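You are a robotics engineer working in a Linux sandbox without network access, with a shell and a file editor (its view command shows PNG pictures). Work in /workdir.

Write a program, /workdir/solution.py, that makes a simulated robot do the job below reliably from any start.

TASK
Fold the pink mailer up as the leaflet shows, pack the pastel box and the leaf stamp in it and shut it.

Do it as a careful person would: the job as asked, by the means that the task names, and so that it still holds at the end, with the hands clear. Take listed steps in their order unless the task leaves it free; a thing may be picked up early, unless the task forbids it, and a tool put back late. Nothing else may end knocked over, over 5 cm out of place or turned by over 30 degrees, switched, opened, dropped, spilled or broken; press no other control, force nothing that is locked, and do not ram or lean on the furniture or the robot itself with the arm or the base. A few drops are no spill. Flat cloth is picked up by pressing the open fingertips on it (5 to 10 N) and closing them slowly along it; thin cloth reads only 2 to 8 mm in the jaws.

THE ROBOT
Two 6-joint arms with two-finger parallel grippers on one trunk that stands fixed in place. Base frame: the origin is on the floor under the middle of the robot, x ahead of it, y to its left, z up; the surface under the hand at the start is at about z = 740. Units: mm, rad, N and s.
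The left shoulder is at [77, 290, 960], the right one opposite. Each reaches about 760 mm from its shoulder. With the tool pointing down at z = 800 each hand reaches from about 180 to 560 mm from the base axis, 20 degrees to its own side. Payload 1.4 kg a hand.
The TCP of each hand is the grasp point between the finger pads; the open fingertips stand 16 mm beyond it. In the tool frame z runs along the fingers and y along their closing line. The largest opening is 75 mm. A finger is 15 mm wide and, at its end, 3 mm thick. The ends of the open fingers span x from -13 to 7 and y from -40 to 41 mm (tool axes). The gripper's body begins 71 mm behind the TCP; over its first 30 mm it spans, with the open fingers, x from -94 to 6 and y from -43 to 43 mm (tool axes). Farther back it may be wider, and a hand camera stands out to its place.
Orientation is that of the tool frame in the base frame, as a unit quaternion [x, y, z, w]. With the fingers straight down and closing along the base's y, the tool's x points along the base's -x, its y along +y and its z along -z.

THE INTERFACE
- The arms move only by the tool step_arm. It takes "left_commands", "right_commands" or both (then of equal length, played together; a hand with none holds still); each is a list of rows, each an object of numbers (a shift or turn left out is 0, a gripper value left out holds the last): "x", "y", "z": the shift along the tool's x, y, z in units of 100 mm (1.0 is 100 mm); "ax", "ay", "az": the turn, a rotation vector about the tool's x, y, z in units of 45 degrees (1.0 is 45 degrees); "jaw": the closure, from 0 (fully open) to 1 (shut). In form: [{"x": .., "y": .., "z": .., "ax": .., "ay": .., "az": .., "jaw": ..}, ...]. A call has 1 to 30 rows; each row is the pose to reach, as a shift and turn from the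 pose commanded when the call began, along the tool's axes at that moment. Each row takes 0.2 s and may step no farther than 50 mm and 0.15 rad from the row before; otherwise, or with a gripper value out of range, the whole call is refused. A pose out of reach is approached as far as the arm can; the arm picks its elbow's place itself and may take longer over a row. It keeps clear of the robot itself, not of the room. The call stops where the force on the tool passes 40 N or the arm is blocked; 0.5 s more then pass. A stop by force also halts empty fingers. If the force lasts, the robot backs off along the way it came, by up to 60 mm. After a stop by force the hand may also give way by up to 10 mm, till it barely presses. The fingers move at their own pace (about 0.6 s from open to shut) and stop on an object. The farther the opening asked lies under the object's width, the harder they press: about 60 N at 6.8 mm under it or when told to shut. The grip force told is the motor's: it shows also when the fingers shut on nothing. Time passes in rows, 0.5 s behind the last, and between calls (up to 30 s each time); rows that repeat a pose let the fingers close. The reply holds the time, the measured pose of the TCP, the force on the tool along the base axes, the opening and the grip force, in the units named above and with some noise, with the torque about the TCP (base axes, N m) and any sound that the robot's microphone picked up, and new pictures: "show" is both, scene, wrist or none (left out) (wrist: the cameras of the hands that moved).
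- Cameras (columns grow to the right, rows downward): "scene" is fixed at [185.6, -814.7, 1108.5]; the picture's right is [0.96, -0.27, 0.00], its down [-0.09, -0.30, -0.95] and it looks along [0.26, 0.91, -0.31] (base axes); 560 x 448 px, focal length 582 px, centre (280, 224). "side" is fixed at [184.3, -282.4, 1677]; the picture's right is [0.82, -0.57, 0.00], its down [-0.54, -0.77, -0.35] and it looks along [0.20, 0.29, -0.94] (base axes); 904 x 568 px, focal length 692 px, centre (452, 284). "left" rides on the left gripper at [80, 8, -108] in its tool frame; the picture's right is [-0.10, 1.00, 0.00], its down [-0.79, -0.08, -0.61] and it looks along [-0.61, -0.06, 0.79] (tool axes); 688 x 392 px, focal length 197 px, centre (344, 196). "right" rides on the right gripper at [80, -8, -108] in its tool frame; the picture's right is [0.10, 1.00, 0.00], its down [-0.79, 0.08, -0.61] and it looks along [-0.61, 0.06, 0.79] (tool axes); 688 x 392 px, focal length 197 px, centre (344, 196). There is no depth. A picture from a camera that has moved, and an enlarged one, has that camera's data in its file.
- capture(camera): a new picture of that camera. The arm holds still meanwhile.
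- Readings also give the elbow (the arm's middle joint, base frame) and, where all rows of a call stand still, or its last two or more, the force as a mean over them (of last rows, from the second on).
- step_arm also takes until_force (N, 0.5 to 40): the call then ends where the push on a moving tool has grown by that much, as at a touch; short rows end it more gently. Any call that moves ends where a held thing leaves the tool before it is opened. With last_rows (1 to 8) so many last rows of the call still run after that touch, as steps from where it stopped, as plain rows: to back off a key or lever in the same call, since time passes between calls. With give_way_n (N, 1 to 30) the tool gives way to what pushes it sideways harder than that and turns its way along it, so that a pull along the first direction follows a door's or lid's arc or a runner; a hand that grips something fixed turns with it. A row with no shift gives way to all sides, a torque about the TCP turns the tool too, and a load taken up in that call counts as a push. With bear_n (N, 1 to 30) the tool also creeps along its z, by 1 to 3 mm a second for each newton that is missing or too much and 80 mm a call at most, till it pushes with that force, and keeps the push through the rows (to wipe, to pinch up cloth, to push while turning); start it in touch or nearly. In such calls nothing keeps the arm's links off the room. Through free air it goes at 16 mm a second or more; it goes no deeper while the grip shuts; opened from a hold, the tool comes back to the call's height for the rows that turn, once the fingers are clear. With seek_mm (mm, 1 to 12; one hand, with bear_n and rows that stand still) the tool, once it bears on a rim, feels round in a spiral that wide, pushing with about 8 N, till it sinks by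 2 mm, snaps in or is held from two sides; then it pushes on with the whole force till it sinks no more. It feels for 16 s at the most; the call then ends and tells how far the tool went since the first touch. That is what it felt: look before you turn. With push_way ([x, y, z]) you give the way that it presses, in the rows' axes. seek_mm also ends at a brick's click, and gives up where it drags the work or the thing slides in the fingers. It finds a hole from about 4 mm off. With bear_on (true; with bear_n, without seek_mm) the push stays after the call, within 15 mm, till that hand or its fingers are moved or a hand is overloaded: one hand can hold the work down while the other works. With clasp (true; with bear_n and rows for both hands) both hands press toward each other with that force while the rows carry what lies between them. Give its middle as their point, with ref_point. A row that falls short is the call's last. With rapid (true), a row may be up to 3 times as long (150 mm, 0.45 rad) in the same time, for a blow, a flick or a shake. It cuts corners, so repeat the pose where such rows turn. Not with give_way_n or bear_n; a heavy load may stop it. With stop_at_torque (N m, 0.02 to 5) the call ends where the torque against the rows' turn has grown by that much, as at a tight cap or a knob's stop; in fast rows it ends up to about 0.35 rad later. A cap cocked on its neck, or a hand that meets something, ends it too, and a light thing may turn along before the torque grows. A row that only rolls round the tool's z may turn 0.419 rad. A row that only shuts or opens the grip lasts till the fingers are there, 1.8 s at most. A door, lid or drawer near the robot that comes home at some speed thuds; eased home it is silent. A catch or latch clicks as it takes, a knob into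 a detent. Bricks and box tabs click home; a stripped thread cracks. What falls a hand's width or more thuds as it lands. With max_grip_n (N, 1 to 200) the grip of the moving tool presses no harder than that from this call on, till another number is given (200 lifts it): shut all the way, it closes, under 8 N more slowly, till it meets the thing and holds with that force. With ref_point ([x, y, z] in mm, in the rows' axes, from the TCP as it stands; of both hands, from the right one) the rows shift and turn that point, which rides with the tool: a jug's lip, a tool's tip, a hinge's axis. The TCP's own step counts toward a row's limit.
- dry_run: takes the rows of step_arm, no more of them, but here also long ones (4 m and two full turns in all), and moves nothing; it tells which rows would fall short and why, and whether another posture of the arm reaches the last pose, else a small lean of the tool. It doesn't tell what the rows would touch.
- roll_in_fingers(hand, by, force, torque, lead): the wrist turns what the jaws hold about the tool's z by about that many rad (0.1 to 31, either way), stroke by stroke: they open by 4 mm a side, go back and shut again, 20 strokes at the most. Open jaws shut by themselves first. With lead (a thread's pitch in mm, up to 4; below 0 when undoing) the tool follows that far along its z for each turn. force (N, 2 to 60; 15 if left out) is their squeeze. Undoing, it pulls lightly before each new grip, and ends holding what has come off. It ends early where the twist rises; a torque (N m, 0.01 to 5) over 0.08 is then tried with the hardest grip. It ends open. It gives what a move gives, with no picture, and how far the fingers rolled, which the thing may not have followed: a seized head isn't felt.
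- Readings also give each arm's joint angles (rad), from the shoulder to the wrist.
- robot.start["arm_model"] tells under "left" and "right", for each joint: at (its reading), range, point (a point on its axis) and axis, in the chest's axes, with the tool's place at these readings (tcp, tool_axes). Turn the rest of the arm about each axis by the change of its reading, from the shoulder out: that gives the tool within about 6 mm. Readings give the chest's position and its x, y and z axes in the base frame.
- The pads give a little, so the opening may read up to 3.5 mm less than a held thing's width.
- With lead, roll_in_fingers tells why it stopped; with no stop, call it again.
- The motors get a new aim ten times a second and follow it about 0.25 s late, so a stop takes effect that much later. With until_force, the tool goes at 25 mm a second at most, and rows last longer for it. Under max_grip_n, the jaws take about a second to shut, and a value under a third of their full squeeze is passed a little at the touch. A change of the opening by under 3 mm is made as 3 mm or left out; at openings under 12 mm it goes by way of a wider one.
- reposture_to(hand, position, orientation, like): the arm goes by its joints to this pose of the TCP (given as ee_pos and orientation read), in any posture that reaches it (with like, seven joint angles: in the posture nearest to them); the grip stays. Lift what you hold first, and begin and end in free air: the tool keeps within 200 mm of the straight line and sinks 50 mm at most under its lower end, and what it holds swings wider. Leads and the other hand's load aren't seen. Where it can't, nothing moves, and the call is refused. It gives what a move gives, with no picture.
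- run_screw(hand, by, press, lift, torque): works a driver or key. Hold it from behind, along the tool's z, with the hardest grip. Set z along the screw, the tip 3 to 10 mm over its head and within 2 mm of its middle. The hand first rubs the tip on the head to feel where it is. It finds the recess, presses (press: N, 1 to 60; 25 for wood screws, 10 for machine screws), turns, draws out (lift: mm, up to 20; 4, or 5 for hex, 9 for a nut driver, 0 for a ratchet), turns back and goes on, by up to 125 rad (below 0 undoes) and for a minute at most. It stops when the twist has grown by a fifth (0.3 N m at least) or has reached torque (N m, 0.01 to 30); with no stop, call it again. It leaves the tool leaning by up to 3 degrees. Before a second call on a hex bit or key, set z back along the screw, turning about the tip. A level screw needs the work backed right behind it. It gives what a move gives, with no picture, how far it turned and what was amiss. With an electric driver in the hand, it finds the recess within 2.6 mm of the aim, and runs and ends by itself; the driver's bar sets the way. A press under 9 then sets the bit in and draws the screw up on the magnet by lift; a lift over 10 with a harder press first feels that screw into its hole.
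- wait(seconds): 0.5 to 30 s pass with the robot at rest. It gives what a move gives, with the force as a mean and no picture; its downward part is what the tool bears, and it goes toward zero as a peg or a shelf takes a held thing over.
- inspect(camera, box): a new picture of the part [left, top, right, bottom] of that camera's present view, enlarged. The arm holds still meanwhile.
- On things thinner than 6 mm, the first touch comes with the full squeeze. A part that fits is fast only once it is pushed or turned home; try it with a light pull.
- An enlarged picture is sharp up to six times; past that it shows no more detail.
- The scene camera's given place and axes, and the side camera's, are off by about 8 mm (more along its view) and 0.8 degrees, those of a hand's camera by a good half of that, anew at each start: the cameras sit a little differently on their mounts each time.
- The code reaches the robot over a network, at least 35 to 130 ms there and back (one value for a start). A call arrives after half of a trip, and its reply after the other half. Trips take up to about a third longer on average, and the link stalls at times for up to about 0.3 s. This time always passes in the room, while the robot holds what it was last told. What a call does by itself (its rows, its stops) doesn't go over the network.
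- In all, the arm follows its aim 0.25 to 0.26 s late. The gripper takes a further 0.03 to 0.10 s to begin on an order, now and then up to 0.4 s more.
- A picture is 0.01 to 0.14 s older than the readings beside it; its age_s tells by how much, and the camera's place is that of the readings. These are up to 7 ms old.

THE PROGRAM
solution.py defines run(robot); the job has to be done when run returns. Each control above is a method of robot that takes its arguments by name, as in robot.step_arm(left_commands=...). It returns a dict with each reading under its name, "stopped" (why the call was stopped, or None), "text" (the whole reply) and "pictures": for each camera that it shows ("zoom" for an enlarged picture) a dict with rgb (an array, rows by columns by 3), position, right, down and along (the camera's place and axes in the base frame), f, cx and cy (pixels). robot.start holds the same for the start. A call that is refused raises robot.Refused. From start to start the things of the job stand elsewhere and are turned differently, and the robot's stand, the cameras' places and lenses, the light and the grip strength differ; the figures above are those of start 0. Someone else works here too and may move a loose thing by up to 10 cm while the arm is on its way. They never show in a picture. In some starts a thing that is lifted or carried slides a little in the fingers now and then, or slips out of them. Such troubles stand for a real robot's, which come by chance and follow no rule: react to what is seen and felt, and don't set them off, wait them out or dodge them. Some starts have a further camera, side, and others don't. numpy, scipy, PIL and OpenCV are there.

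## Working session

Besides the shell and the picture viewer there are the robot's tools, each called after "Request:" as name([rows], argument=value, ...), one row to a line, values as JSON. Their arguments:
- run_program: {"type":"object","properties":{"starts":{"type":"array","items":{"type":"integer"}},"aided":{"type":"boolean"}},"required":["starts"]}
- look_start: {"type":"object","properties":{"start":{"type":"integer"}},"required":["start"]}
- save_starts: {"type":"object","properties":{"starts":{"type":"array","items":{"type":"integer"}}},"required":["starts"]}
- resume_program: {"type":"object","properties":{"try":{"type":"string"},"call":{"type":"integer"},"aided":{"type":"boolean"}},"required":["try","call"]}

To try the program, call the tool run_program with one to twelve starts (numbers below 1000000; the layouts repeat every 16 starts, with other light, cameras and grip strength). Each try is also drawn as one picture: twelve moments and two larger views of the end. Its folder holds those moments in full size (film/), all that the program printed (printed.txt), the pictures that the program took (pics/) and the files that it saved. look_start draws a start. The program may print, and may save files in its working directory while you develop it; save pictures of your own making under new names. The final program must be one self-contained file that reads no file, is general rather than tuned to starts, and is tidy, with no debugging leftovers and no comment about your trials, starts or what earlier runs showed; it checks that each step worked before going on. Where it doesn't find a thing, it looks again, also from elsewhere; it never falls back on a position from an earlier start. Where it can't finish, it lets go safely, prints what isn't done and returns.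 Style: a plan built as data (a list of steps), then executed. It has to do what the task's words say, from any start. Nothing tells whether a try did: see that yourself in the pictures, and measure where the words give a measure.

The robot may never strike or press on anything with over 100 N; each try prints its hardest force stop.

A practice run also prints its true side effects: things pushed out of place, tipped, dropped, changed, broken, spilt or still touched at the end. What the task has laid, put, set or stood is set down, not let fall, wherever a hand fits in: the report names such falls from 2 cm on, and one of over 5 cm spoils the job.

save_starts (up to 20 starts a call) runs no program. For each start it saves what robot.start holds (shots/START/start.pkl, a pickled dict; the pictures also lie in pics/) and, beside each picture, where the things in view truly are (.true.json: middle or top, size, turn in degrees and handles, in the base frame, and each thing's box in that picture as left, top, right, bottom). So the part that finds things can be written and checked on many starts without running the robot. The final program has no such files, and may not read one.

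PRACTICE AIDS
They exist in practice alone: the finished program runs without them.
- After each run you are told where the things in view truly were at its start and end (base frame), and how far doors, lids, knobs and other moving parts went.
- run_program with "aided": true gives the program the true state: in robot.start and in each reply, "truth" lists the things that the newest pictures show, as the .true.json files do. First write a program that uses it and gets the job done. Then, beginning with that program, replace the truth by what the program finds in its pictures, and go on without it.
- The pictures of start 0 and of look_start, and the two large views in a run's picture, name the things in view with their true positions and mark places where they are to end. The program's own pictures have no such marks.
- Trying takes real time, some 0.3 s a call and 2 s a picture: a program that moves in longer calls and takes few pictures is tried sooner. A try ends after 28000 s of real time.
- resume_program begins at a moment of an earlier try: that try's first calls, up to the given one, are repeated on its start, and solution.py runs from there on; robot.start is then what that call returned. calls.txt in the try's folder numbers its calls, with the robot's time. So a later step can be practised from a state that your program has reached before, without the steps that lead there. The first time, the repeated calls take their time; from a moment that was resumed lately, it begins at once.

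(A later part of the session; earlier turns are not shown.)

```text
truly, at the end (base frame, mm): pink mailer middle [375.0, -10.0, 741.0], turned -91.0 degrees; pink mailer inside top [379.0, -10.0, 743.0], turned -91.0 degrees; leaf stamp middle [369.0, -16.0, 770.0], turned 88.0 degrees; pink mailer left wall top middle [377.0, 76.0, 802.0], turned to 94.2 degrees (shut 90.0, open 0.0); pink mailer right wall top middle [374.0, -95.0, 802.0], turned to 93.6 degrees (shut 90.0, open 0.0); pink mailer left outer wall middle [377.0, 79.0, 772.0], turned to 89.6 degrees (shut 90.0, open 0.0); pink mailer right outer wall middle [374.0, -98.0, 772.0], turned to 89.6 degrees (shut 90.0, open 0.0); pink mailer left front ear middle [347.0, 76.0, 771.0], turned to 89.4 degrees (shut 90.0, open 0.0); pink mailer right front ear middle [344.0, -94.0, 771.0], turned to 89.4 degrees (shut 90.0, open 0.0); pink mailer left inner wall middle [377.0, 72.0, 772.0], turned to 85.1 degrees (shut 90.0, open 0.0); pink mailer right inner wall middle [374.0, -91.0, 772.0], turned to 85.7 degrees (shut 90.0, open 0.0); pink mailer left lid wing middle [378.0, 65.0, 778.0], turned to 95.4 degrees (shut 90.0, open 0.0); pink mailer right lid wing middle [375.0, -85.0, 778.0], turned to 93.5 degrees (shut 90.0, open 0.0); pink mailer left back ear middle [405.0, 75.0, 770.0], turned to 89.5 degrees (shut 90.0, open 0.0); pink mailer right back ear middle [402.0, -95.0, 770.0], turned to 89.5 degrees (shut 90.0, open 0.0); pink mailer lid middle [376.0, -10.0, 800.0], turned to 91.3 degrees (shut 90.0, open 0.0)
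truly, parts that move: pink mailer left front ear turns from 90 (shut) to 0 (open) degrees: -0 at the start, -28.3 to 157.1 on the way, 89.4 at the end; pink mailer front wall turns from 90 (shut) to 0 (open) degrees: 0 at the start, 0 to 148.8 on the way, 89.3 at the end; pink mailer left outer wall turns from 90 (shut) to 0 (open) degrees: -0 at the start, -0.2 to 90.4 on the way, 89.6 at the end; pink mailer right wall top turns from 90 (shut) to 0 (open) degrees: -0 at the start, -0 to 99.3 on the way, 93.6 at the end; pink mailer right outer wall turns from 90 (shut) to 0 (open) degrees: -0 at the start, -0.2 to 90.4 on the way, 89.6 at the end; pink mailer left wall top turns from 90 (shut) to 0 (open) degrees: -0 at the start, -0 to 98.7 on the way, 94.2 at the end; pink mailer right inner wall turns from 90 (shut) to 0 (open) degrees: -0 at the start, -0 to 109.3 on the way, 85.7 at the end; pink mailer left inner wall turns from 90 (shut) to 0 (open) degrees: -0 at the start, -0.1 to 104.9 on the way, 85.1 at the end

start 215: the program ran to its end; ended at 1307 s after 524 calls; force stops 0; side effects: none; picture: runs/089_start215/film.png
truly, at the start (base frame, mm): pink mailer middle [358.0, -120.0, 741.0], turned -117.0 degrees; pastel box middle [412.0, 232.0, 749.0], turned 66.0 degrees; pink mailer inside top [362.0, -122.0, 743.0], turned -117.0 degrees; leaf stamp middle [380.0, -402.0, 749.0], turned -27.0 degrees; pink mailer left front ear middle [336.0, 13.0, 741.0], turned to -0.0 degrees (shut 90.0, open 0.0); pink mailer right back ear middle [380.0, -252.0, 741.0], turned to 0.0 degrees (shut 90.0, open 0.0); pink mailer right wall top middle [288.0, -255.0, 741.0], turned to -0.0 degrees (shut 90.0, open 0.0); pink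 mailer right inner wall middle [272.0, -285.0, 741.0], turned to -0.0 degrees (shut 90.0, open 0.0); pink mailer right outer wall middle [303.0, -225.0, 741.0], turned to -0.0 degrees (shut 90.0, open 0.0); pink mailer front wall middle [286.0, -82.0, 741.0], turned to 0.0 degrees (shut 90.0, open 0.0); pink mailer right lid wing middle [456.0, -283.0, 741.0], turned to 0.0 degrees (shut 90.0, open 0.0); pink mailer left outer wall middle [413.0, -14.0, 741.0], turned to -0.0 degrees (shut 90.0, open 0.0); pink mailer left wall top middle [428.0, 16.0, 741.0], turned to -0.0 degrees (shut 90.0, open 0.0); pink mailer right front ear middle [237.0, -178.0, 741.0], turned to -0.0 degrees (shut 90.0, open 0.0); pink mailer back wall middle [431.0, -158.0, 741.0], turned to -0.0 degrees (shut 90.0, open 0.0); pink mailer left inner wall middle [444.0, 45.0, 741.0], turned to -0.0 degrees (shut 90.0, open 0.0)
truly, at the end (base frame, mm): pink mailer middle [369.0, -8.0, 741.0], turned -91.0 degrees; pink mailer inside top [373.0, -8.0, 743.0], turned -91.0 degrees; leaf stamp middle [364.0, -18.0, 770.0], turned 89.0 degrees; pink mailer left wall top middle [370.0, 77.0, 802.0], turned to 94.5 degrees (shut 90.0, open 0.0); pink mailer right wall top middle [369.0, -93.0, 802.0], turned to 92.6 degrees (shut 90.0, open 0.0); pink mailer left outer wall middle [370.0, 80.0, 772.0], turned to 89.6 degrees (shut 90.0, open 0.0); pink mailer left front ear middle [341.0, 77.0, 771.0], turned to 89.4 degrees (shut 90.0, open 0.0); pink mailer right outer wall middle [369.0, -97.0, 772.0], turned to 89.6 degrees (shut 90.0, open 0.0); pink mailer right front ear middle [339.0, -93.0, 771.0], turned to 89.4 degrees (shut 90.0, open 0.0); pink mailer left inner wall middle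 [370.0, 73.0, 772.0], turned to 84.8 degrees (shut 90.0, open 0.0); pink mailer left lid wing middle [371.0, 67.0, 778.0], turned to 96.0 degrees (shut 90.0, open 0.0); pink mailer right inner wall middle [369.0, -89.0, 773.0], turned to 86.7 degrees (shut 90.0, open 0.0); pink mailer left back ear middle [399.0, 77.0, 770.0], turned to 89.5 degrees (shut 90.0, open 0.0); pink mailer right lid wing middle [370.0, -84.0, 778.0], turned to 92.4 degrees (shut 90.0, open 0.0); pink mailer right back ear middle [397.0, -93.0, 770.0], turned to 89.5 degrees (shut 90.0, open 0.0); pink mailer lid middle [370.0, -8.0, 800.0], turned to 91.3 degrees (shut 90.0, open 0.0)
truly, parts that move: pink mailer left front ear turns from 90 (shut) to 0 (open) degrees: -0 at the start, -27.7 to 157.4 on the way, 89.4 at the end; pink mailer right back ear turns from 90 (shut) to 0 (open) degrees: 0 at the start, -28.8 to 154.2 on the way, 89.5 at the end; pink mailer right wall top turns from 90 (shut) to 0 (open) degrees: -0 at the start, -0 to 99.4 on the way, 92.6 at the end; pink mailer right inner wall turns from 90 (shut) to 0 (open) degrees: -0 at the start, -0.1 to 110.8 on the way, 86.7 at the end; pink mailer right outer wall turns from 90 (shut) to 0 (open) degrees: -0 at the start, -0.2 to 90.4 on the way, 89.6 at the end; pink mailer front wall turns from 90 (shut) to 0 (open) degrees: 0 at the start, 0 to 148.2 on the way, 89.3 at the end; pink mailer right lid wing turns from 90 (shut) to 0 (open) degrees: 0 at the start, -0.7 to 164.2 on the way, 92.4 at the end; pink mailer left outer wall turns from 90 (shut) to 0 (open) degrees: -0 at the start, -0.1 to 90.3 on the way, 89.6 at the end

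start 165: the program ran to its end; ended at 1456 s after 565 calls; force stops 0; side effects: none; picture: runs/089_start165/film.png
truly, at the start (base frame, mm): pink mailer middle [475.0, 0.0, 741.0], turned -54.0 degrees; pastel box middle [535.0, 397.0, 749.0], turned -69.0 degrees; pink mailer inside top [478.0, 2.0, 743.0], turned -54.0 degrees; leaf stamp middle [515.0, -195.0, 749.0], turned -39.0 degrees; yellow t-shirt middle [572.0, -473.0, 762.0], its own corners (two of the hem, then the upper outer ends) [[521.0, -480.0, 745.0], [540.0, -471.0, 742.0], [610.0, -530.0, 741.0], [488.0, -395.0, 741.0]], the middle of its top edge [620.0, -429.0, 742.0], 22% lying open
truly, at the end (base frame, mm): pink mailer middle [408.0, -6.0, 741.0], turned -89.0 degrees; pastel box middle [409.0, 3.0, 752.0], turned -89.0 degrees; pink mailer inside top [412.0, -6.0, 743.0], turned -89.0 degrees; leaf stamp middle [407.0, -17.0, 770.0], turned 91.0 degrees; pink mailer right wall top middle [409.0, -91.0, 802.0], turned to 91.9 degrees (shut 90.0, open 0.0); pink mailer left wall top middle [407.0, 79.0, 802.0], turned to 94.1 degrees (shut 90.0, open 0.0); pink mailer right lid wing middle [406.0, -81.0, 814.0], turned to 94.4 degrees (shut 90.0, open 0.0); pink mailer left lid wing middle [404.0, 67.0, 814.0], turned to 99.1 degrees (shut 90.0, open 0.0); pink mailer right outer wall middle [409.0, -95.0, 772.0], turned to 89.6 degrees (shut 90.0, open 0.0); pink mailer right front ear middle [381.0, -92.0, 770.0], turned to 89.5 degrees (shut 90.0, open 0.0); pink mailer left outer wall middle [407.0, 82.0, 772.0], turned to 89.6 degrees (shut 90.0, open 0.0); pink mailer left front ear middle [378.0, 79.0, 770.0], turned to 89.5 degrees (shut 90.0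, open 0.0); pink mailer right inner wall middle [409.0, -87.0, 773.0], turned to 87.5 degrees (shut 90.0, open 0.0); pink mailer left inner wall middle [407.0, 75.0, 772.0], turned to 85.2 degrees (shut 90.0, open 0.0); pink mailer left back ear middle [435.0, 79.0, 770.0], turned to 89.5 degrees (shut 90.0, open 0.0); pink mailer right back ear middle [438.0, -91.0, 770.0], turned to 89.5 degrees (shut 90.0, open 0.0)
truly, parts that move: pink mailer left inner wall turns from 90 (shut) to 0 (open) degrees: -0 at the start, -0.1 to 105.3 on the way, 85.2 at the end; pink mailer left wall top turns from 90 (shut) to 0 (open) degrees: -0 at the start, -0 to 99.2 on the way, 94.1 at the end; pink mailer left outer wall turns from 90 (shut) to 0 (open) degrees: -0 at the start, -0.2 to 90.4 on the way, 89.6 at the end; pink mailer left back ear turns from 90 (shut) to 0 (open) degrees: 0 at the start, -27.8 to 154.7 on the way, 89.5 at the end; pink mailer right front ear turns from 90 (shut) to 0 (open) degrees: -0 at the start, -32.4 to 154.8 on the way, 89.5 at the end; pink mailer left front ear turns from 90 (shut) to 0 (open) degrees: -0 at the start, -32.4 to 159 on the way, 89.5 at the end; pink mailer left lid wing turns from 90 (shut) to 0 (open) degrees: 0 at the start, 0 to 169.2 on the way, 99.1 at the end; pink mailer front wall turns from 90 (shut) to 0 (open) degrees: 0 at the start, 0 to 149.8 on the way, 90.7 at the end

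start 197: the program ran to its end; ended at 1343 s after 532 calls; force stops 0; side effects: none; picture: runs/089_start197/film.png
truly, at the start (base frame, mm): pink mailer middle [475.0, 0.0, 741.0], turned -54.0 degrees; pastel box middle [535.0, 397.0, 749.0], turned -69.0 degrees; pink mailer inside top [478.0, 2.0, 743.0], turned -54.0 degrees; leaf stamp middle [515.0, -195.0, 749.0], turned -39.0 degrees; pink mailer left inner wall middle [365.0, 150.0, 741.0], turned to -0.0 degrees (shut 90.0, open 0.0); pink mailer left wall top middle [384.0, 123.0, 741.0], turned to -0.0 degrees (shut 90.0, open 0.0); pink mailer left outer wall middle [404.0, 96.0, 741.0], turned to -0.0 degrees (shut 90.0, open 0.0); pink mailer left back ear middle [476.0, 134.0, 741.0], turned to 0.0 degrees (shut 90.0, open 0.0); pink mailer left front ear middle [346.0, 39.0, 741.0], turned to -0.0 degrees (shut 90.0, open 0.0); pink mailer left lid wing middle [547.0, 176.0, 741.0], turned to 0.0 degrees (shut 90.0, open 0.0); pink mailer back wall middle [541.0, 49.0, 741.0], turned to -0.0 degrees (shut 90.0, open 0.0); pink mailer front wall middle [409.0, -49.0, 741.0], turned to 0.0 degrees (shut 90.0, open 0.0); pink mailer lid middle [606.0, 96.0, 741.0], turned to -0.0 degrees (shut 90.0, open 0.0); yellow t-shirt middle [572.0, -473.0, 762.0], its own corners (two of the hem, then the upper outer ends) [[521.0, -480.0, 745.0], [540.0, -471.0, 742.0], [610.0, -530.0, 741.0], [488.0, -395.0, 741.0]], the middle of its top edge [620.0, -429.0, 742.0], 22% lying open; pink mailer tuck flap middle [667.0, 142.0, 741.0], turned to -0.0 degrees (shut 90.0, open 0.0); pink mailer right back ear middle [603.0, -39.0, 741.0], turned to 0.0 degrees (shut 90.0, open 0.0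)
truly, at the end (base frame, mm): pink mailer middle [412.0, -5.0, 741.0], turned -91.0 degrees; pastel box middle [413.0, 6.0, 752.0], turned -90.0 degrees; pink mailer inside top [416.0, -5.0, 743.0], turned -91.0 degrees; leaf stamp middle [410.0, -19.0, 770.0], turned -92.0 degrees; pink mailer left wall top middle [413.0, 80.0, 802.0], turned to 94.1 degrees (shut 90.0, open 0.0); pink mailer right wall top middle [410.0, -90.0, 802.0], turned to 93.1 degrees (shut 90.0, open 0.0); pink mailer left outer wall middle [413.0, 83.0, 772.0], turned to 89.6 degrees (shut 90.0, open 0.0); pink mailer left front ear middle [383.0, 80.0, 771.0], turned to 89.4 degrees (shut 90.0, open 0.0); pink mailer right outer wall middle [410.0, -94.0, 772.0], turned to 89.6 degrees (shut 90.0, open 0.0); pink mailer right front ear middle [381.0, -90.0, 771.0], turned to 89.4 degrees (shut 90.0, open 0.0); pink mailer left inner wall middle [413.0, 76.0, 772.0], turned to 85.2 degrees (shut 90.0, open 0.0); pink mailer left lid wing middle [414.0, 70.0, 778.0], turned to 95.8 degrees (shut 90.0, open 0.0); pink mailer right inner wall middle [410.0, -87.0, 772.0], turned to 86.2 degrees (shut 90.0, open 0.0); pink mailer right lid wing middle [412.0, -81.0, 778.0], turned to 91.9 degrees (shut 90.0, open 0.0); pink mailer left back ear middle [441.0, 80.0, 770.0], turned to 89.5 degrees (shut 90.0, open 0.0); pink mailer right back ear middle [439.0, -91.0, 770.0], turned to 89.5 degrees (shut 90.0, open 0.0)
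truly, parts that move: pink mailer left inner wall turns from 90 (shut) to 0 (open) degrees: -0 at the start, -0.1 to 109.6 on the way, 85.2 at the end; pink mailer left wall top turns from 90 (shut) to 0 (open) degrees: -0 at the start, -0 to 99.1 on the way, 94.1 at the end; pink mailer left outer wall turns from 90 (shut) to 0 (open) degrees: -0 at the start, -0.2 to 90.4 on the way, 89.6 at the end; pink mailer left back ear turns from 90 (shut) to 0 (open) degrees: 0 at the start, -26.2 to 153.5 on the way, 89.5 at the end; pink mailer left front ear turns from 90 (shut) to 0 (open) degrees: -0 at the start, -35.1 to 157.2 on the way, 89.4 at the end; pink mailer left lid wing turns from 90 (shut) to 0 (open) degrees: 0 at the start, 0 to 172 on the way, 95.8 at the end; pink mailer back wall turns from 90 (shut) to 0 (open) degrees: -0 at the start, -0.3 to 147.4 on the way, 91.1 at the end; pink mailer front wall turns from 90 (shut) to 0 (open) degrees: 0 at the start, 0 to 150.3 on the way, 89.3 at the end

start 184: the program ran to its end; ended at 1308 s after 515 calls; force stops 0; side effects: none; picture: runs/089_start184/film.png
truly, at the start (base frame, mm): pink mailer middle [404.0, -44.0, 741.0], turned -95.0 degrees; pastel box middle [470.0, 231.0, 749.0], turned 173.0 degrees; pink mailer inside top [408.0, -45.0, 743.0], turned -95.0 degrees; leaf stamp middle [451.0, -342.0, 749.0], turned 173.0 degrees; yellow t-shirt middle [472.0, -623.0, 762.0], its own corners (two of the hem, then the upper outer ends) [[421.0, -630.0, 745.0], [440.0, -621.0, 742.0], [510.0, -680.0, 741.0], [388.0, -545.0, 741.0]], the middle of its top edge [520.0, -579.0, 742.0], 22% lying open; pink mailer right inner wall middle [389.0, -229.0, 741.0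], turned to -0.0 degrees (shut 90.0, open 0.0); pink mailer left inner wall middle [419.0, 141.0, 741.0], turned to -0.0 degrees (shut 90.0, open 0.0); pink mailer right wall top middle [392.0, -197.0, 741.0], turned to -0.0 degrees (shut 90.0, open 0.0); pink mailer left wall top middle [417.0, 108.0, 741.0], turned to -0.0 degrees (shut 90.0, open 0.0); pink mailer right front ear middle [315.0, -145.0, 741.0], turned to -0.0 degrees (shut 90.0, open 0.0); pink mailer left front ear middle [333.0, 69.0, 741.0], turned to -0.0 degrees (shut 90.0, open 0.0); pink mailer right outer wall middle [395.0, -163.0, 741.0], turned to -0.0 degrees (shut 90.0, open 0.0); pink mailer left outer wall middle [414.0, 74.0, 741.0], turned to -0.0 degrees (shut 90.0, open 0.0)
truly, at the end (base frame, mm): pink mailer middle [352.0, -2.0, 741.0], turned -90.0 degrees; pastel box middle [351.0, 5.0, 752.0], turned 90.0 degrees; pink mailer inside top [356.0, -2.0, 743.0], turned -90.0 degrees; leaf stamp middle [348.0, -13.0, 770.0], turned -91.0 degrees; pink mailer left wall top middle [353.0, 84.0, 802.0], turned to 93.8 degrees (shut 90.0, open 0.0); pink mailer right wall top middle [352.0, -87.0, 802.0], turned to 92.3 degrees (shut 90.0, open 0.0); pink mailer left outer wall middle [353.0, 87.0, 772.0], turned to 89.6 degrees (shut 90.0, open 0.0); pink mailer left front ear middle [323.0, 84.0, 771.0], turned to 89.4 degrees (shut 90.0, open 0.0); pink mailer right outer wall middle [352.0, -90.0, 772.0], turned to 89.6 degrees (shut 90.0, open 0.0); pink mailer right front ear middle [323.0, -87.0, 771.0], turned to 89.4 degrees (shut 90.0, open 0.0); pink mailer left inner wall middle [353.0, 80.0, 772.0], turned to 85.5 degrees (shut 90.0, open 0.0); pink mailer left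 lid wing middle [354.0, 73.0, 778.0], turned to 95.3 degrees (shut 90.0, open 0.0); pink mailer right inner wall middle [352.0, -83.0, 773.0], turned to 87.0 degrees (shut 90.0, open 0.0); pink mailer right lid wing middle [353.0, -78.0, 778.0], turned to 91.4 degrees (shut 90.0, open 0.0); pink mailer left back ear middle [381.0, 84.0, 770.0], turned to 89.5 degrees (shut 90.0, open 0.0); pink mailer right back ear middle [380.0, -87.0, 770.0], turned to 89.5 degrees (shut 90.0, open 0.0)
truly, parts that move: pink mailer right inner wall turns from 90 (shut) to 0 (open) degrees: -0 at the start, -0.1 to 109.7 on the way, 87 at the end; pink mailer left inner wall turns from 90 (shut) to 0 (open) degrees: -0 at the start, -0 to 109.7 on the way, 85.5 at the end; pink mailer right wall top turns from 90 (shut) to 0 (open) degrees: -0 at the start, -0 to 99.4 on the way, 92.3 at the end; pink mailer left wall top turns from 90 (shut) to 0 (open) degrees: -0 at the start, -0 to 99.3 on the way, 93.8 at the end; pink mailer right front ear turns from 90 (shut) to 0 (open) degrees: -0 at the start, -27.8 to 156.9 on the way, 89.4 at the end; pink mailer left front ear turns from 90 (shut) to 0 (open) degrees: -0 at the start, -27.8 to 157.9 on the way, 89.4 at the end; pink mailer right outer wall turns from 90 (shut) to 0 (open) degrees: -0 at the start, -0.2 to 90.4 on the way, 89.6 at the end; pink mailer left outer wall turns from 90 (shut) to 0 (open) degrees: -0 at the start, -0.2 to 90.4 on the way, 89.6 at the end

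start 188: the program ran to its end; ended at 1242 s after 483 calls; force stops 0; side effects: none; picture: runs/089_start188/film.png
truly, at the start (base frame, mm): pink mailer middle [442.0, 13.0, 741.0], turned -60.0 degrees; pastel box middle [514.0, 311.0, 749.0], turned -84.0 degrees; pink mailer inside top [445.0, 15.0, 743.0], turned -60.0 degrees; leaf stamp middle [540.0, -353.0, 749.0], turned 123.0 degrees; pink mailer left front ear middle [318.0, 65.0, 741.0], turned to -0.0 degrees (shut 90.0, open 0.0); pink mailer left wall top middle [365.0, 145.0, 741.0], turned to -0.0 degrees (shut 90.0, open 0.0); pink mailer left inner wall middle [348.0, 173.0, 741.0], turned to -0.0 degrees (shut 90.0, open 0.0); pink mailer left outer wall middle [382.0, 116.0, 741.0], turned to -0.0 degrees (shut 90.0, open 0.0); pink mailer right front ear middle [426.0, -121.0, 741.0], turned to -0.0 degrees (shut 90.0, open 0.0); pink mailer front wall middle [371.0, -28.0, 741.0], turned to 0.0 degrees (shut 90.0, open 0.0); pink mailer left back ear middle [457.0, 146.0, 741.0], turned to 0.0 degrees (shut 90.0, open 0.0); pink mailer right outer wall middle [502.0, -90.0, 741.0], turned to -0.0 degrees (shut 90.0, open 0.0); pink mailer right wall top middle [519.0, -119.0, 741.0], turned to -0.0 degrees (shut 90.0, open 0.0); pink mailer right inner wall middle [535.0, -148.0, 741.0], turned to -0.0 degrees (shut 90.0, open 0.0); pink mailer back wall middle [513.0, 54.0, 741.0], turned to -0.0 degrees (shut 90.0, open 0.0); pink mailer left lid wing middle [532.0, 181.0, 741.0], turned to 0.0 degrees (shut 90.0, open 0.0)
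truly, at the end (base frame, mm): pink mailer middle [355.0, -2.0, 741.0], turned -90.0 degrees; pastel box middle [352.0, 9.0, 752.0], turned -90.0 degrees; pink mailer inside top [359.0, -2.0, 743.0], turned -90.0 degrees; leaf stamp middle [353.0, -9.0, 770.0], turned -90.0 degrees; pink mailer right wall top middle [356.0, -87.0, 802.0], turned to 93.4 degrees (shut 90.0, open 0.0); pink mailer left wall top middle [355.0, 84.0, 802.0], turned to 94.4 degrees (shut 90.0, open 0.0); pink mailer right outer wall middle [356.0, -90.0, 772.0], turned to 89.6 degrees (shut 90.0, open 0.0); pink mailer left outer wall middle [355.0, 87.0, 772.0], turned to 89.6 degrees (shut 90.0, open 0.0); pink mailer right inner wall middle [356.0, -83.0, 772.0], turned to 85.9 degrees (shut 90.0, open 0.0); pink mailer left front ear middle [326.0, 84.0, 771.0], turned to 89.4 degrees (shut 90.0, open 0.0); pink mailer right lid wing middle [357.0, -78.0, 778.0], turned to 92.2 degrees (shut 90.0, open 0.0); pink mailer left inner wall middle [355.0, 80.0, 772.0], turned to 84.9 degrees (shut 90.0, open 0.0); pink mailer left lid wing middle [356.0, 74.0, 778.0], turned to 94.0 degrees (shut 90.0, open 0.0); pink mailer right back ear middle [384.0, -87.0, 770.0], turned to 89.5 degrees (shut 90.0, open 0.0); pink mailer left back ear middle [383.0, 84.0, 770.0], turned to 89.5 degrees (shut 90.0, open 0.0); pink mailer lid middle [356.0, -2.0, 800.0], turned to 91.2 degrees (shut 90.0, open 0.0)
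truly, parts that move: pink mailer left front ear turns from 90 (shut) to 0 (open) degrees: -0 at the start, -28.4 to 157.1 on the way, 89.4 at the end; pink mailer left wall top turns from 90 (shut) to 0 (open) degrees: -0 at the start, -0 to 99 on the way, 94.4 at the end; pink mailer left inner wall turns from 90 (shut) to 0 (open) degrees: -0 at the start, -0.1 to 109.5 on the way, 84.9 at the end; pink mailer left outer wall turns from 90 (shut) to 0 (open) degrees: -0 at the start, -0.2 to 90.4 on the way, 89.6 at the end; pink mailer right front ear turns from 90 (shut) to 0 (open) degrees: -0 at the start, -28.4 to 157 on the way, 89.4 at the end; pink mailer front wall turns from 90 (shut) to 0 (open) degrees: 0 at the start, 0 to 148.8 on the way, 89.2 at the end; pink mailer left back ear turns from 90 (shut) to 0 (open) degrees: 0 at the start, -29.9 to 152.9 on the way, 89.5 at the end; pink mailer right outer wall turns from 90 (shut) to 0 (open) degrees: -0 at the start, -0.2 to 90.4 on the way, 89.6 at the end

start 176: the program ran to its end; ended at 1471 s after 609 calls; force stops 0; side effects: none; picture: runs/089_start176/film.png
truly, at the start (base frame, mm): pink mailer middle [389.0, -2.0, 741.0], turned -70.0 degrees; pastel box middle [403.0, 214.0, 749.0], turned 124.0 degrees; pink mailer inside top [392.0, 0.0, 743.0], turned -70.0 degrees; leaf stamp middle [378.0, -318.0, 749.0], turned -18.0 degrees; pink mailer left outer wall middle [348.0, 110.0, 741.0], turned to -0.0 degrees (shut 90.0, open 0.0); pink mailer left front ear middle [276.0, 72.0, 741.0], turned to -0.0 degrees (shut 90.0, open 0.0); pink mailer left wall top middle [336.0, 142.0, 741.0], turned to 0.0 degrees (shut 90.0, open 0.0); pink mailer left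 inner wall middle [325.0, 173.0, 741.0], turned to 0.0 degrees (shut 90.0, open 0.0); pink mailer front wall middle [312.0, -30.0, 741.0], turned to 0.0 degrees (shut 90.0, open 0.0); pink mailer left back ear middle [427.0, 127.0, 741.0], turned to 0.0 degrees (shut 90.0, open 0.0); pink mailer back wall middle [466.0, 27.0, 741.0], turned to -0.0 degrees (shut 90.0, open 0.0); pink mailer right front ear middle [350.0, -130.0, 741.0], turned to -0.0 degrees (shut 90.0, open 0.0); pink mailer left lid wing middle [507.0, 147.0, 741.0], turned to 0.0 degrees (shut 90.0, open 0.0); pink mailer right outer wall middle [430.0, -113.0, 741.0], turned to -0.0 degrees (shut 90.0, open 0.0); pink mailer right wall top middle [441.0, -145.0, 741.0], turned to -0.0 degrees (shut 90.0, open 0.0); pink mailer right inner wall middle [453.0, -176.0, 741.0], turned to -0.0 degrees (shut 90.0, open 0.0)
truly, at the end (base frame, mm): pink mailer middle [360.0, 8.0, 741.0], turned -89.0 degrees; pastel box middle [357.0, 12.0, 752.0], turned 90.0 degrees; pink mailer inside top [364.0, 8.0, 743.0], turned -89.0 degrees; leaf stamp middle [358.0, -3.0, 770.0], turned 91.0 degrees; pink mailer left wall top middle [358.0, 93.0, 802.0], turned to 94.2 degrees (shut 90.0, open 0.0); pink mailer right wall top middle [362.0, -78.0, 802.0], turned to 92.9 degrees (shut 90.0, open 0.0); pink mailer left outer wall middle [358.0, 96.0, 772.0], turned to 89.6 degrees (shut 90.0, open 0.0); pink mailer right outer wall middle [362.0, -81.0, 772.0], turned to 89.6 degrees (shut 90.0, open 0.0); pink mailer left front ear middle [329.0, 92.0, 771.0], turned to 89.4 degrees (shut 90.0, open 0.0); pink mailer left inner wall middle [359.0, 89.0, 772.0], turned to 85.1 degrees (shut 90.0, open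 0.0); pink mailer right inner wall middle [361.0, -74.0, 772.0], turned to 86.4 degrees (shut 90.0, open 0.0); pink mailer left lid wing middle [360.0, 82.0, 778.0], turned to 95.9 degrees (shut 90.0, open 0.0); pink mailer right lid wing middle [363.0, -69.0, 778.0], turned to 92.3 degrees (shut 90.0, open 0.0); pink mailer left back ear middle [387.0, 93.0, 770.0], turned to 89.5 degrees (shut 90.0, open 0.0); pink mailer lid middle [360.0, 8.0, 800.0], turned to 91.3 degrees (shut 90.0, open 0.0); pink mailer front wall middle [308.0, 7.0, 772.0], turned to 89.3 degrees (shut 90.0, open 0.0)
truly, parts that move: pink mailer left outer wall turns from 90 (shut) to 0 (open) degrees: -0 at the start, -0.2 to 90.4 on the way, 89.6 at the end; pink mailer left front ear turns from 90 (shut) to 0 (open) degrees: -0 at the start, -27.8 to 158 on the way, 89.4 at the end; pink mailer left wall top turns from 90 (shut) to 0 (open) degrees: 0 at the start, 0 to 99.3 on the way, 94.2 at the end; pink mailer left inner wall turns from 90 (shut) to 0 (open) degrees: 0 at the start, -0.1 to 110.3 on the way, 85.1 at the end; pink mailer front wall turns from 90 (shut) to 0 (open) degrees: 0 at the start, 0 to 148.5 on the way, 89.3 at the end; pink mailer left back ear turns from 90 (shut) to 0 (open) degrees: 0 at the start, -30.8 to 152.7 on the way, 89.5 at the end; pink mailer back wall turns from 90 (shut) to 0 (open) degrees: -0 at the start, -0.2 to 149.1 on the way, 91.1 at the end; pink mailer right front ear turns from 90 (shut) to 0 (open) degrees: -0 at the start, -27.8 to 156.6 on the way, 89.4 at the end
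pack the pastel box: the pastel box is not in the fingers
pack the pastel box: the pastel box has to be moved to a better place first

start 180: the program ran to its end; ended at 547 s after 277 calls; force stops 1, the hardest at 40 N; side effects: none; picture: runs/089_start180/film.png
truly, at the start (base frame, mm): pink mailer middle [253.0, -47.0, 741.0], turned -113.0 degrees; pastel box middle [300.0, 261.0, 749.0], turned -157.0 degrees; pink mailer inside top [257.0, -49.0, 743.0], turned -113.0 degrees; leaf stamp middle [315.0, -364.0, 749.0], turned 52.0 degrees; pink mailer right lid wing middle [363.0, -202.0, 741.0], turned to 0.0 degrees (shut 90.0, open 0.0); pink mailer right back ear middle [285.0, -178.0, 741.0], turned to 0.0 degrees (shut 90.0, open 0.0); pink mailer left outer wall middle [300.0, 62.0, 741.0], turned to -0.0 degrees (shut 90.0, open 0.0); pink mailer left wall top middle [313.0, 93.0, 741.0], turned to -0.0 degrees (shut 90.0, open 0.0); pink mailer left front ear middle [221.0, 83.0, 741.0], turned to -0.0 degrees (shut 90.0, open 0.0); pink mailer left inner wall middle [326.0, 124.0, 741.0], turned to -0.0 degrees (shut 90.0, open 0.0); pink mailer lid middle [402.0, -111.0, 741.0], turned to -0.0 degrees (shut 90.0, open 0.0); pink mailer right inner wall middle [180.0, -218.0, 741.0], turned to -0.0 degrees (shut 90.0, open 0.0); pink mailer right wall top middle [193.0, -188.0, 741.0], turned to -0.0 degrees (shut 90.0, open 0.0); pink mailer left back ear middle [369.0, 20.0, 741.0], turned to 0.0 degrees (shut 90.0, open 0.0); pink mailer tuck flap middle [473.0, -141.0, 741.0], turned to -0.0 degrees (shut 90.0, open 0.0); pink mailer right outer wall middle [206.0, -157.0, 741.0], turned to -0.0 degrees (shut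 90.0, open 0.0)
truly, at the end (base frame, mm): pink mailer middle [331.0, -89.0, 742.0], turned -122.0 degrees; pastel box middle [527.0, 270.0, 749.0], turned 87.0 degrees; pink mailer inside top [335.0, -91.0, 743.0], turned -122.0 degrees; leaf stamp middle [315.0, -364.0, 749.0], turned 52.0 degrees; pink mailer right back ear middle [342.0, -223.0, 742.0], turned to 0.1 degrees (shut 90.0, open 0.0); pink mailer left front ear middle [321.0, 45.0, 746.0], turned to 0.0 degrees (shut 90.0, open 0.0); pink mailer right wall top middle [249.0, -218.0, 742.0], turned to 0.0 degrees (shut 90.0, open 0.0); pink mailer right inner wall middle [232.0, -246.0, 742.0], turned to 0.0 degrees (shut 90.0, open 0.0); pink mailer right outer wall middle [267.0, -190.0, 742.0], turned to 0.0 degrees (shut 90.0, open 0.0); pink mailer right lid wing middle [415.0, -260.0, 742.0], turned to 0.0 degrees (shut 90.0, open 0.0); pink mailer left inner wall middle [431.0, 68.0, 742.0], turned to -0.0 degrees (shut 90.0, open 0.0); pink mailer left wall top middle [413.0, 40.0, 742.0], turned to 0.1 degrees (shut 90.0, open 0.0); pink mailer left outer wall middle [395.0, 11.0, 742.0], turned to 0.0 degrees (shut 90.0, open 0.0); pink mailer back wall middle [401.0, -133.0, 742.0], turned to -0.0 degrees (shut 90.0, open 0.0); pink mailer right front ear middle [206.0, -137.0, 746.0], turned to 0.0 degrees (shut 90.0, open 0.0); pink mailer lid middle [468.0, -176.0, 742.0], turned to 0.1 degrees (shut 90.0, open 0.0)
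truly, parts that move: pink mailer right lid wing turns from 90 (shut) to 0 (open) degrees: 0 at the start, 0 to 0 on the way, 0 at the end; pink mailer right back ear turns from 90 (shut) to 0 (open) degrees: 0 at the start, -0.1 to 0.1 on the way, 0.1 at the end; pink mailer left outer wall turns from 90 (shut) to 0 (open) degrees: -0 at the start, -0 to 0.2 on the way, 0 at the end; pink mailer left wall top turns from 90 (shut) to 0 (open) degrees: -0 at the start, -0 to 0.2 on the way, 0.1 at the end; pink mailer left front ear turns from 90 (shut) to 0 (open) degrees: -0 at the start, -0 to -0 on the way, 0 at the end; pink mailer left inner wall turns from 90 (shut) to 0 (open) degrees: -0 at the start, -0 to -0 on the way, -0 at the end; pink mailer lid turns from 90 (shut) to 0 (open) degrees: -0 at the start, -0 to 0.1 on the way, 0.1 at the end; pink mailer right inner wall turns from 90 (shut) to 0 (open) degrees: -0 at the start, -0 to -0 on the way, 0 at the end

start 185: the program ran to its end; ended at 1428 s after 573 calls; force stops 0; side effects: none; picture: runs/089_start185/film.png
truly, at the start (base frame, mm): pink mailer middle [373.0, 29.0, 741.0], turned -110.0 degrees; pastel box middle [479.0, 321.0, 749.0], turned -139.0 degrees; pink mailer inside top [377.0, 28.0, 743.0], turned -110.0 degrees; leaf stamp middle [497.0, -303.0, 749.0], turned 50.0 degrees; pink mailer right wall top middle [320.0, -114.0, 741.0], turned to -0.0 degrees (shut 90.0, open 0.0); pink mailer right outer wall middle [332.0, -83.0, 741.0], turned to -0.0 degrees (shut 90.0, open 0.0); pink mailer right inner wall middle [308.0, -145.0, 741.0], turned to -0.0 degrees (shut 90.0, open 0.0); pink mailer right front ear middle [260.0, -44.0, 741.0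], turned to -0.0 degrees (shut 90.0, open 0.0); pink mailer right back ear middle [411.0, -100.0, 741.0], turned to 0.0 degrees (shut 90.0, open 0.0); pink mailer front wall middle [297.0, 58.0, 741.0], turned to 0.0 degrees (shut 90.0, open 0.0); pink mailer back wall middle [450.0, 0.0, 741.0], turned to -0.0 degrees (shut 90.0, open 0.0); pink mailer right lid wing middle [491.0, -121.0, 741.0], turned to 0.0 degrees (shut 90.0, open 0.0); pink mailer lid middle [525.0, -28.0, 741.0], turned to -0.0 degrees (shut 90.0, open 0.0); pink mailer left front ear middle [335.0, 158.0, 741.0], turned to -0.0 degrees (shut 90.0, open 0.0); pink mailer left outer wall middle [415.0, 141.0, 741.0], turned to -0.0 degrees (shut 90.0, open 0.0); pink mailer left back ear middle [486.0, 102.0, 741.0], turned to 0.0 degrees (shut 90.0, open 0.0)
truly, at the end (base frame, mm): pink mailer middle [368.0, -15.0, 741.0], turned -92.0 degrees; pastel box middle [360.0, -7.0, 752.0], turned 91.0 degrees; pink mailer inside top [372.0, -15.0, 743.0], turned -92.0 degrees; leaf stamp middle [356.0, -22.0, 770.0], turned 93.0 degrees; pink mailer right wall top middle [365.0, -100.0, 802.0], turned to 92.2 degrees (shut 90.0, open 0.0); pink mailer left wall top middle [371.0, 70.0, 802.0], turned to 94.3 degrees (shut 90.0, open 0.0); pink mailer left front ear middle [342.0, 71.0, 771.0], turned to 89.4 degrees (shut 90.0, open 0.0); pink mailer right outer wall middle [365.0, -103.0, 772.0], turned to 89.6 degrees (shut 90.0, open 0.0); pink mailer left outer wall middle [371.0, 74.0, 772.0], turned to 89.6 degrees (shut 90.0, open 0.0); pink mailer right front ear middle [335.0, -99.0, 771.0], turned to 89.4 degrees (shut 90.0, open 0.0); pink mailer right inner wall middle [365.0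, -96.0, 773.0], turned to 87.1 degrees (shut 90.0, open 0.0); pink mailer right lid wing middle [366.0, -91.0, 778.0], turned to 93.2 degrees (shut 90.0, open 0.0); pink mailer left inner wall middle [371.0, 67.0, 772.0], turned to 85.1 degrees (shut 90.0, open 0.0); pink mailer left lid wing middle [372.0, 61.0, 778.0], turned to 93.7 degrees (shut 90.0, open 0.0); pink mailer left back ear middle [399.0, 69.0, 770.0], turned to 89.5 degrees (shut 90.0, open 0.0); pink mailer lid middle [368.0, -15.0, 800.0], turned to 91.3 degrees (shut 90.0, open 0.0)
truly, parts that move: pink mailer right wall top turns from 90 (shut) to 0 (open) degrees: -0 at the start, -0 to 99.4 on the way, 92.2 at the end; pink mailer right outer wall turns from 90 (shut) to 0 (open) degrees: -0 at the start, -0.2 to 90.4 on the way, 89.6 at the end; pink mailer right inner wall turns from 90 (shut) to 0 (open) degrees: -0 at the start, -0 to 110.1 on the way, 87.1 at the end; pink mailer right front ear turns from 90 (shut) to 0 (open) degrees: -0 at the start, -27.8 to 157 on the way, 89.4 at the end; pink mailer right back ear turns from 90 (shut) to 0 (open) degrees: 0 at the start, -28.5 to 155.1 on the way, 89.4 at the end; pink mailer front wall turns from 90 (shut) to 0 (open) degrees: 0 at the start, 0 to 148.6 on the way, 89.3 at the end; pink mailer back wall turns from 90 (shut) to 0 (open) degrees: -0 at the start, -0.2 to 148.6 on the way, 91.1 at the end; pink mailer right lid wing turns from 90 (shut) to 0 (open) degrees: 0 at the start, 0 to 166.7 on the way, 93.2 at the end
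shut the lid: stopped in row 1 (right hand): the held thing left the tool; the commanded pose is now the measured one

start 190: the program ran to its end; ended at 1372 s after 544 calls; force stops 0; side effects: none; picture: runs/089_start190/film.png
truly, at the start (base frame, mm): pink mailer middle [316.0, 75.0, 741.0], turned -101.0 degrees; pastel box middle [353.0, 379.0, 749.0], turned 86.0 degrees; pink mailer inside top [320.0, 74.0, 743.0], turned -101.0 degrees; leaf stamp middle [362.0, -282.0, 749.0], turned -84.0 degrees; pink mailer right wall top middle [286.0, -75.0, 741.0], turned to -0.0 degrees (shut 90.0, open 0.0); pink mailer right outer wall middle [293.0, -42.0, 741.0], turned to -0.0 degrees (shut 90.0, open 0.0); pink mailer left wall top middle [346.0, 225.0, 741.0], turned to -0.0 degrees (shut 90.0, open 0.0); pink mailer left inner wall middle [353.0, 257.0, 741.0], turned to -0.0 degrees (shut 90.0, open 0.0); pink mailer left outer wall middle [340.0, 192.0, 741.0], turned to -0.0 degrees (shut 90.0, open 0.0); pink mailer right inner wall middle [279.0, -107.0, 741.0], turned to -0.0 degrees (shut 90.0, open 0.0); pink mailer right front ear middle [216.0, -14.0, 741.0], turned to -0.0 degrees (shut 90.0, open 0.0); pink mailer left front ear middle [258.0, 196.0, 741.0], turned to -0.0 degrees (shut 90.0, open 0.0); pink mailer right back ear middle [374.0, -46.0, 741.0], turned to 0.0 degrees (shut 90.0, open 0.0); pink mailer left back ear middle [416.0, 164.0, 741.0], turned to 0.0 degrees (shut 90.0, open 0.0); pink mailer front wall middle [236.0, 91.0, 741.0], turned to 0.0 degrees (shut 90.0, open 0.0); pink mailer back wall middle [397.0, 59.0, 741.0], turned to -0.0 degrees (shut 90.0, open 0.0)
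truly, at the end (base frame, mm): pink mailer middle [374.0, -2.0, 741.0], turned -90.0 degrees; pastel box middle [372.0, 10.0, 752.0], turned 91.0 degrees; pink mailer inside top [378.0, -2.0, 743.0], turned -90.0 degrees; leaf stamp middle [372.0, -15.0, 770.0], turned -90.0 degrees; pink mailer right wall top middle [374.0, -87.0, 802.0], turned to 94.0 degrees (shut 90.0, open 0.0); pink mailer left wall top middle [373.0, 83.0, 802.0], turned to 94.1 degrees (shut 90.0, open 0.0); pink mailer right outer wall middle [374.0, -90.0, 772.0], turned to 89.6 degrees (shut 90.0, open 0.0); pink mailer right front ear middle [345.0, -87.0, 771.0], turned to 89.4 degrees (shut 90.0, open 0.0); pink mailer left outer wall middle [373.0, 87.0, 772.0], turned to 89.6 degrees (shut 90.0, open 0.0); pink mailer left front ear middle [344.0, 83.0, 771.0], turned to 89.4 degrees (shut 90.0, open 0.0); pink mailer right inner wall middle [374.0, -83.0, 772.0], turned to 85.3 degrees (shut 90.0, open 0.0); pink mailer right lid wing middle [375.0, -77.0, 778.0], turned to 93.5 degrees (shut 90.0, open 0.0); pink mailer left inner wall middle [373.0, 80.0, 772.0], turned to 85.2 degrees (shut 90.0, open 0.0); pink mailer left lid wing middle [374.0, 74.0, 778.0], turned to 94.2 degrees (shut 90.0, open 0.0); pink mailer right back ear middle [402.0, -87.0, 770.0], turned to 89.5 degrees (shut 90.0, open 0.0); pink mailer left back ear middle [401.0, 83.0, 770.0], turned to 89.5 degrees (shut 90.0, open 0.0)
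truly, parts that move: pink mailer right wall top turns from 90 (shut) to 0 (open) degrees: -0 at the start, -0 to 99.4 on the way, 94 at the end; pink mailer right outer wall turns from 90 (shut) to 0 (open) degrees: -0 at the start, -0.2 to 90.4 on the way, 89.6 at the end; pink mailer left wall top turns from 90 (shut) to 0 (open) degrees: -0 at the start, -0 to 99.3 on the way, 94.1 at the end; pink mailer left inner wall turns from 90 (shut) to 0 (open) degrees: -0 at the start, -0 to 109.9 on the way, 85.2 at the end; pink mailer left outer wall turns from 90 (shut) to 0 (open) degrees: -0 at the start, -0.2 to 90.4 on the way, 89.6 at the end; pink mailer right inner wall turns from 90 (shut) to 0 (open) degrees: -0 at the start, -0.1 to 109.4 on the way, 85.3 at the end; pink mailer right front ear turns from 90 (shut) to 0 (open) degrees: -0 at the start, -27 to 157.3 on the way, 89.4 at the end; pink mailer left front ear turns from 90 (shut) to 0 (open) degrees: -0 at the start, -27 to 156.9 on the way, 89.4 at the end
```

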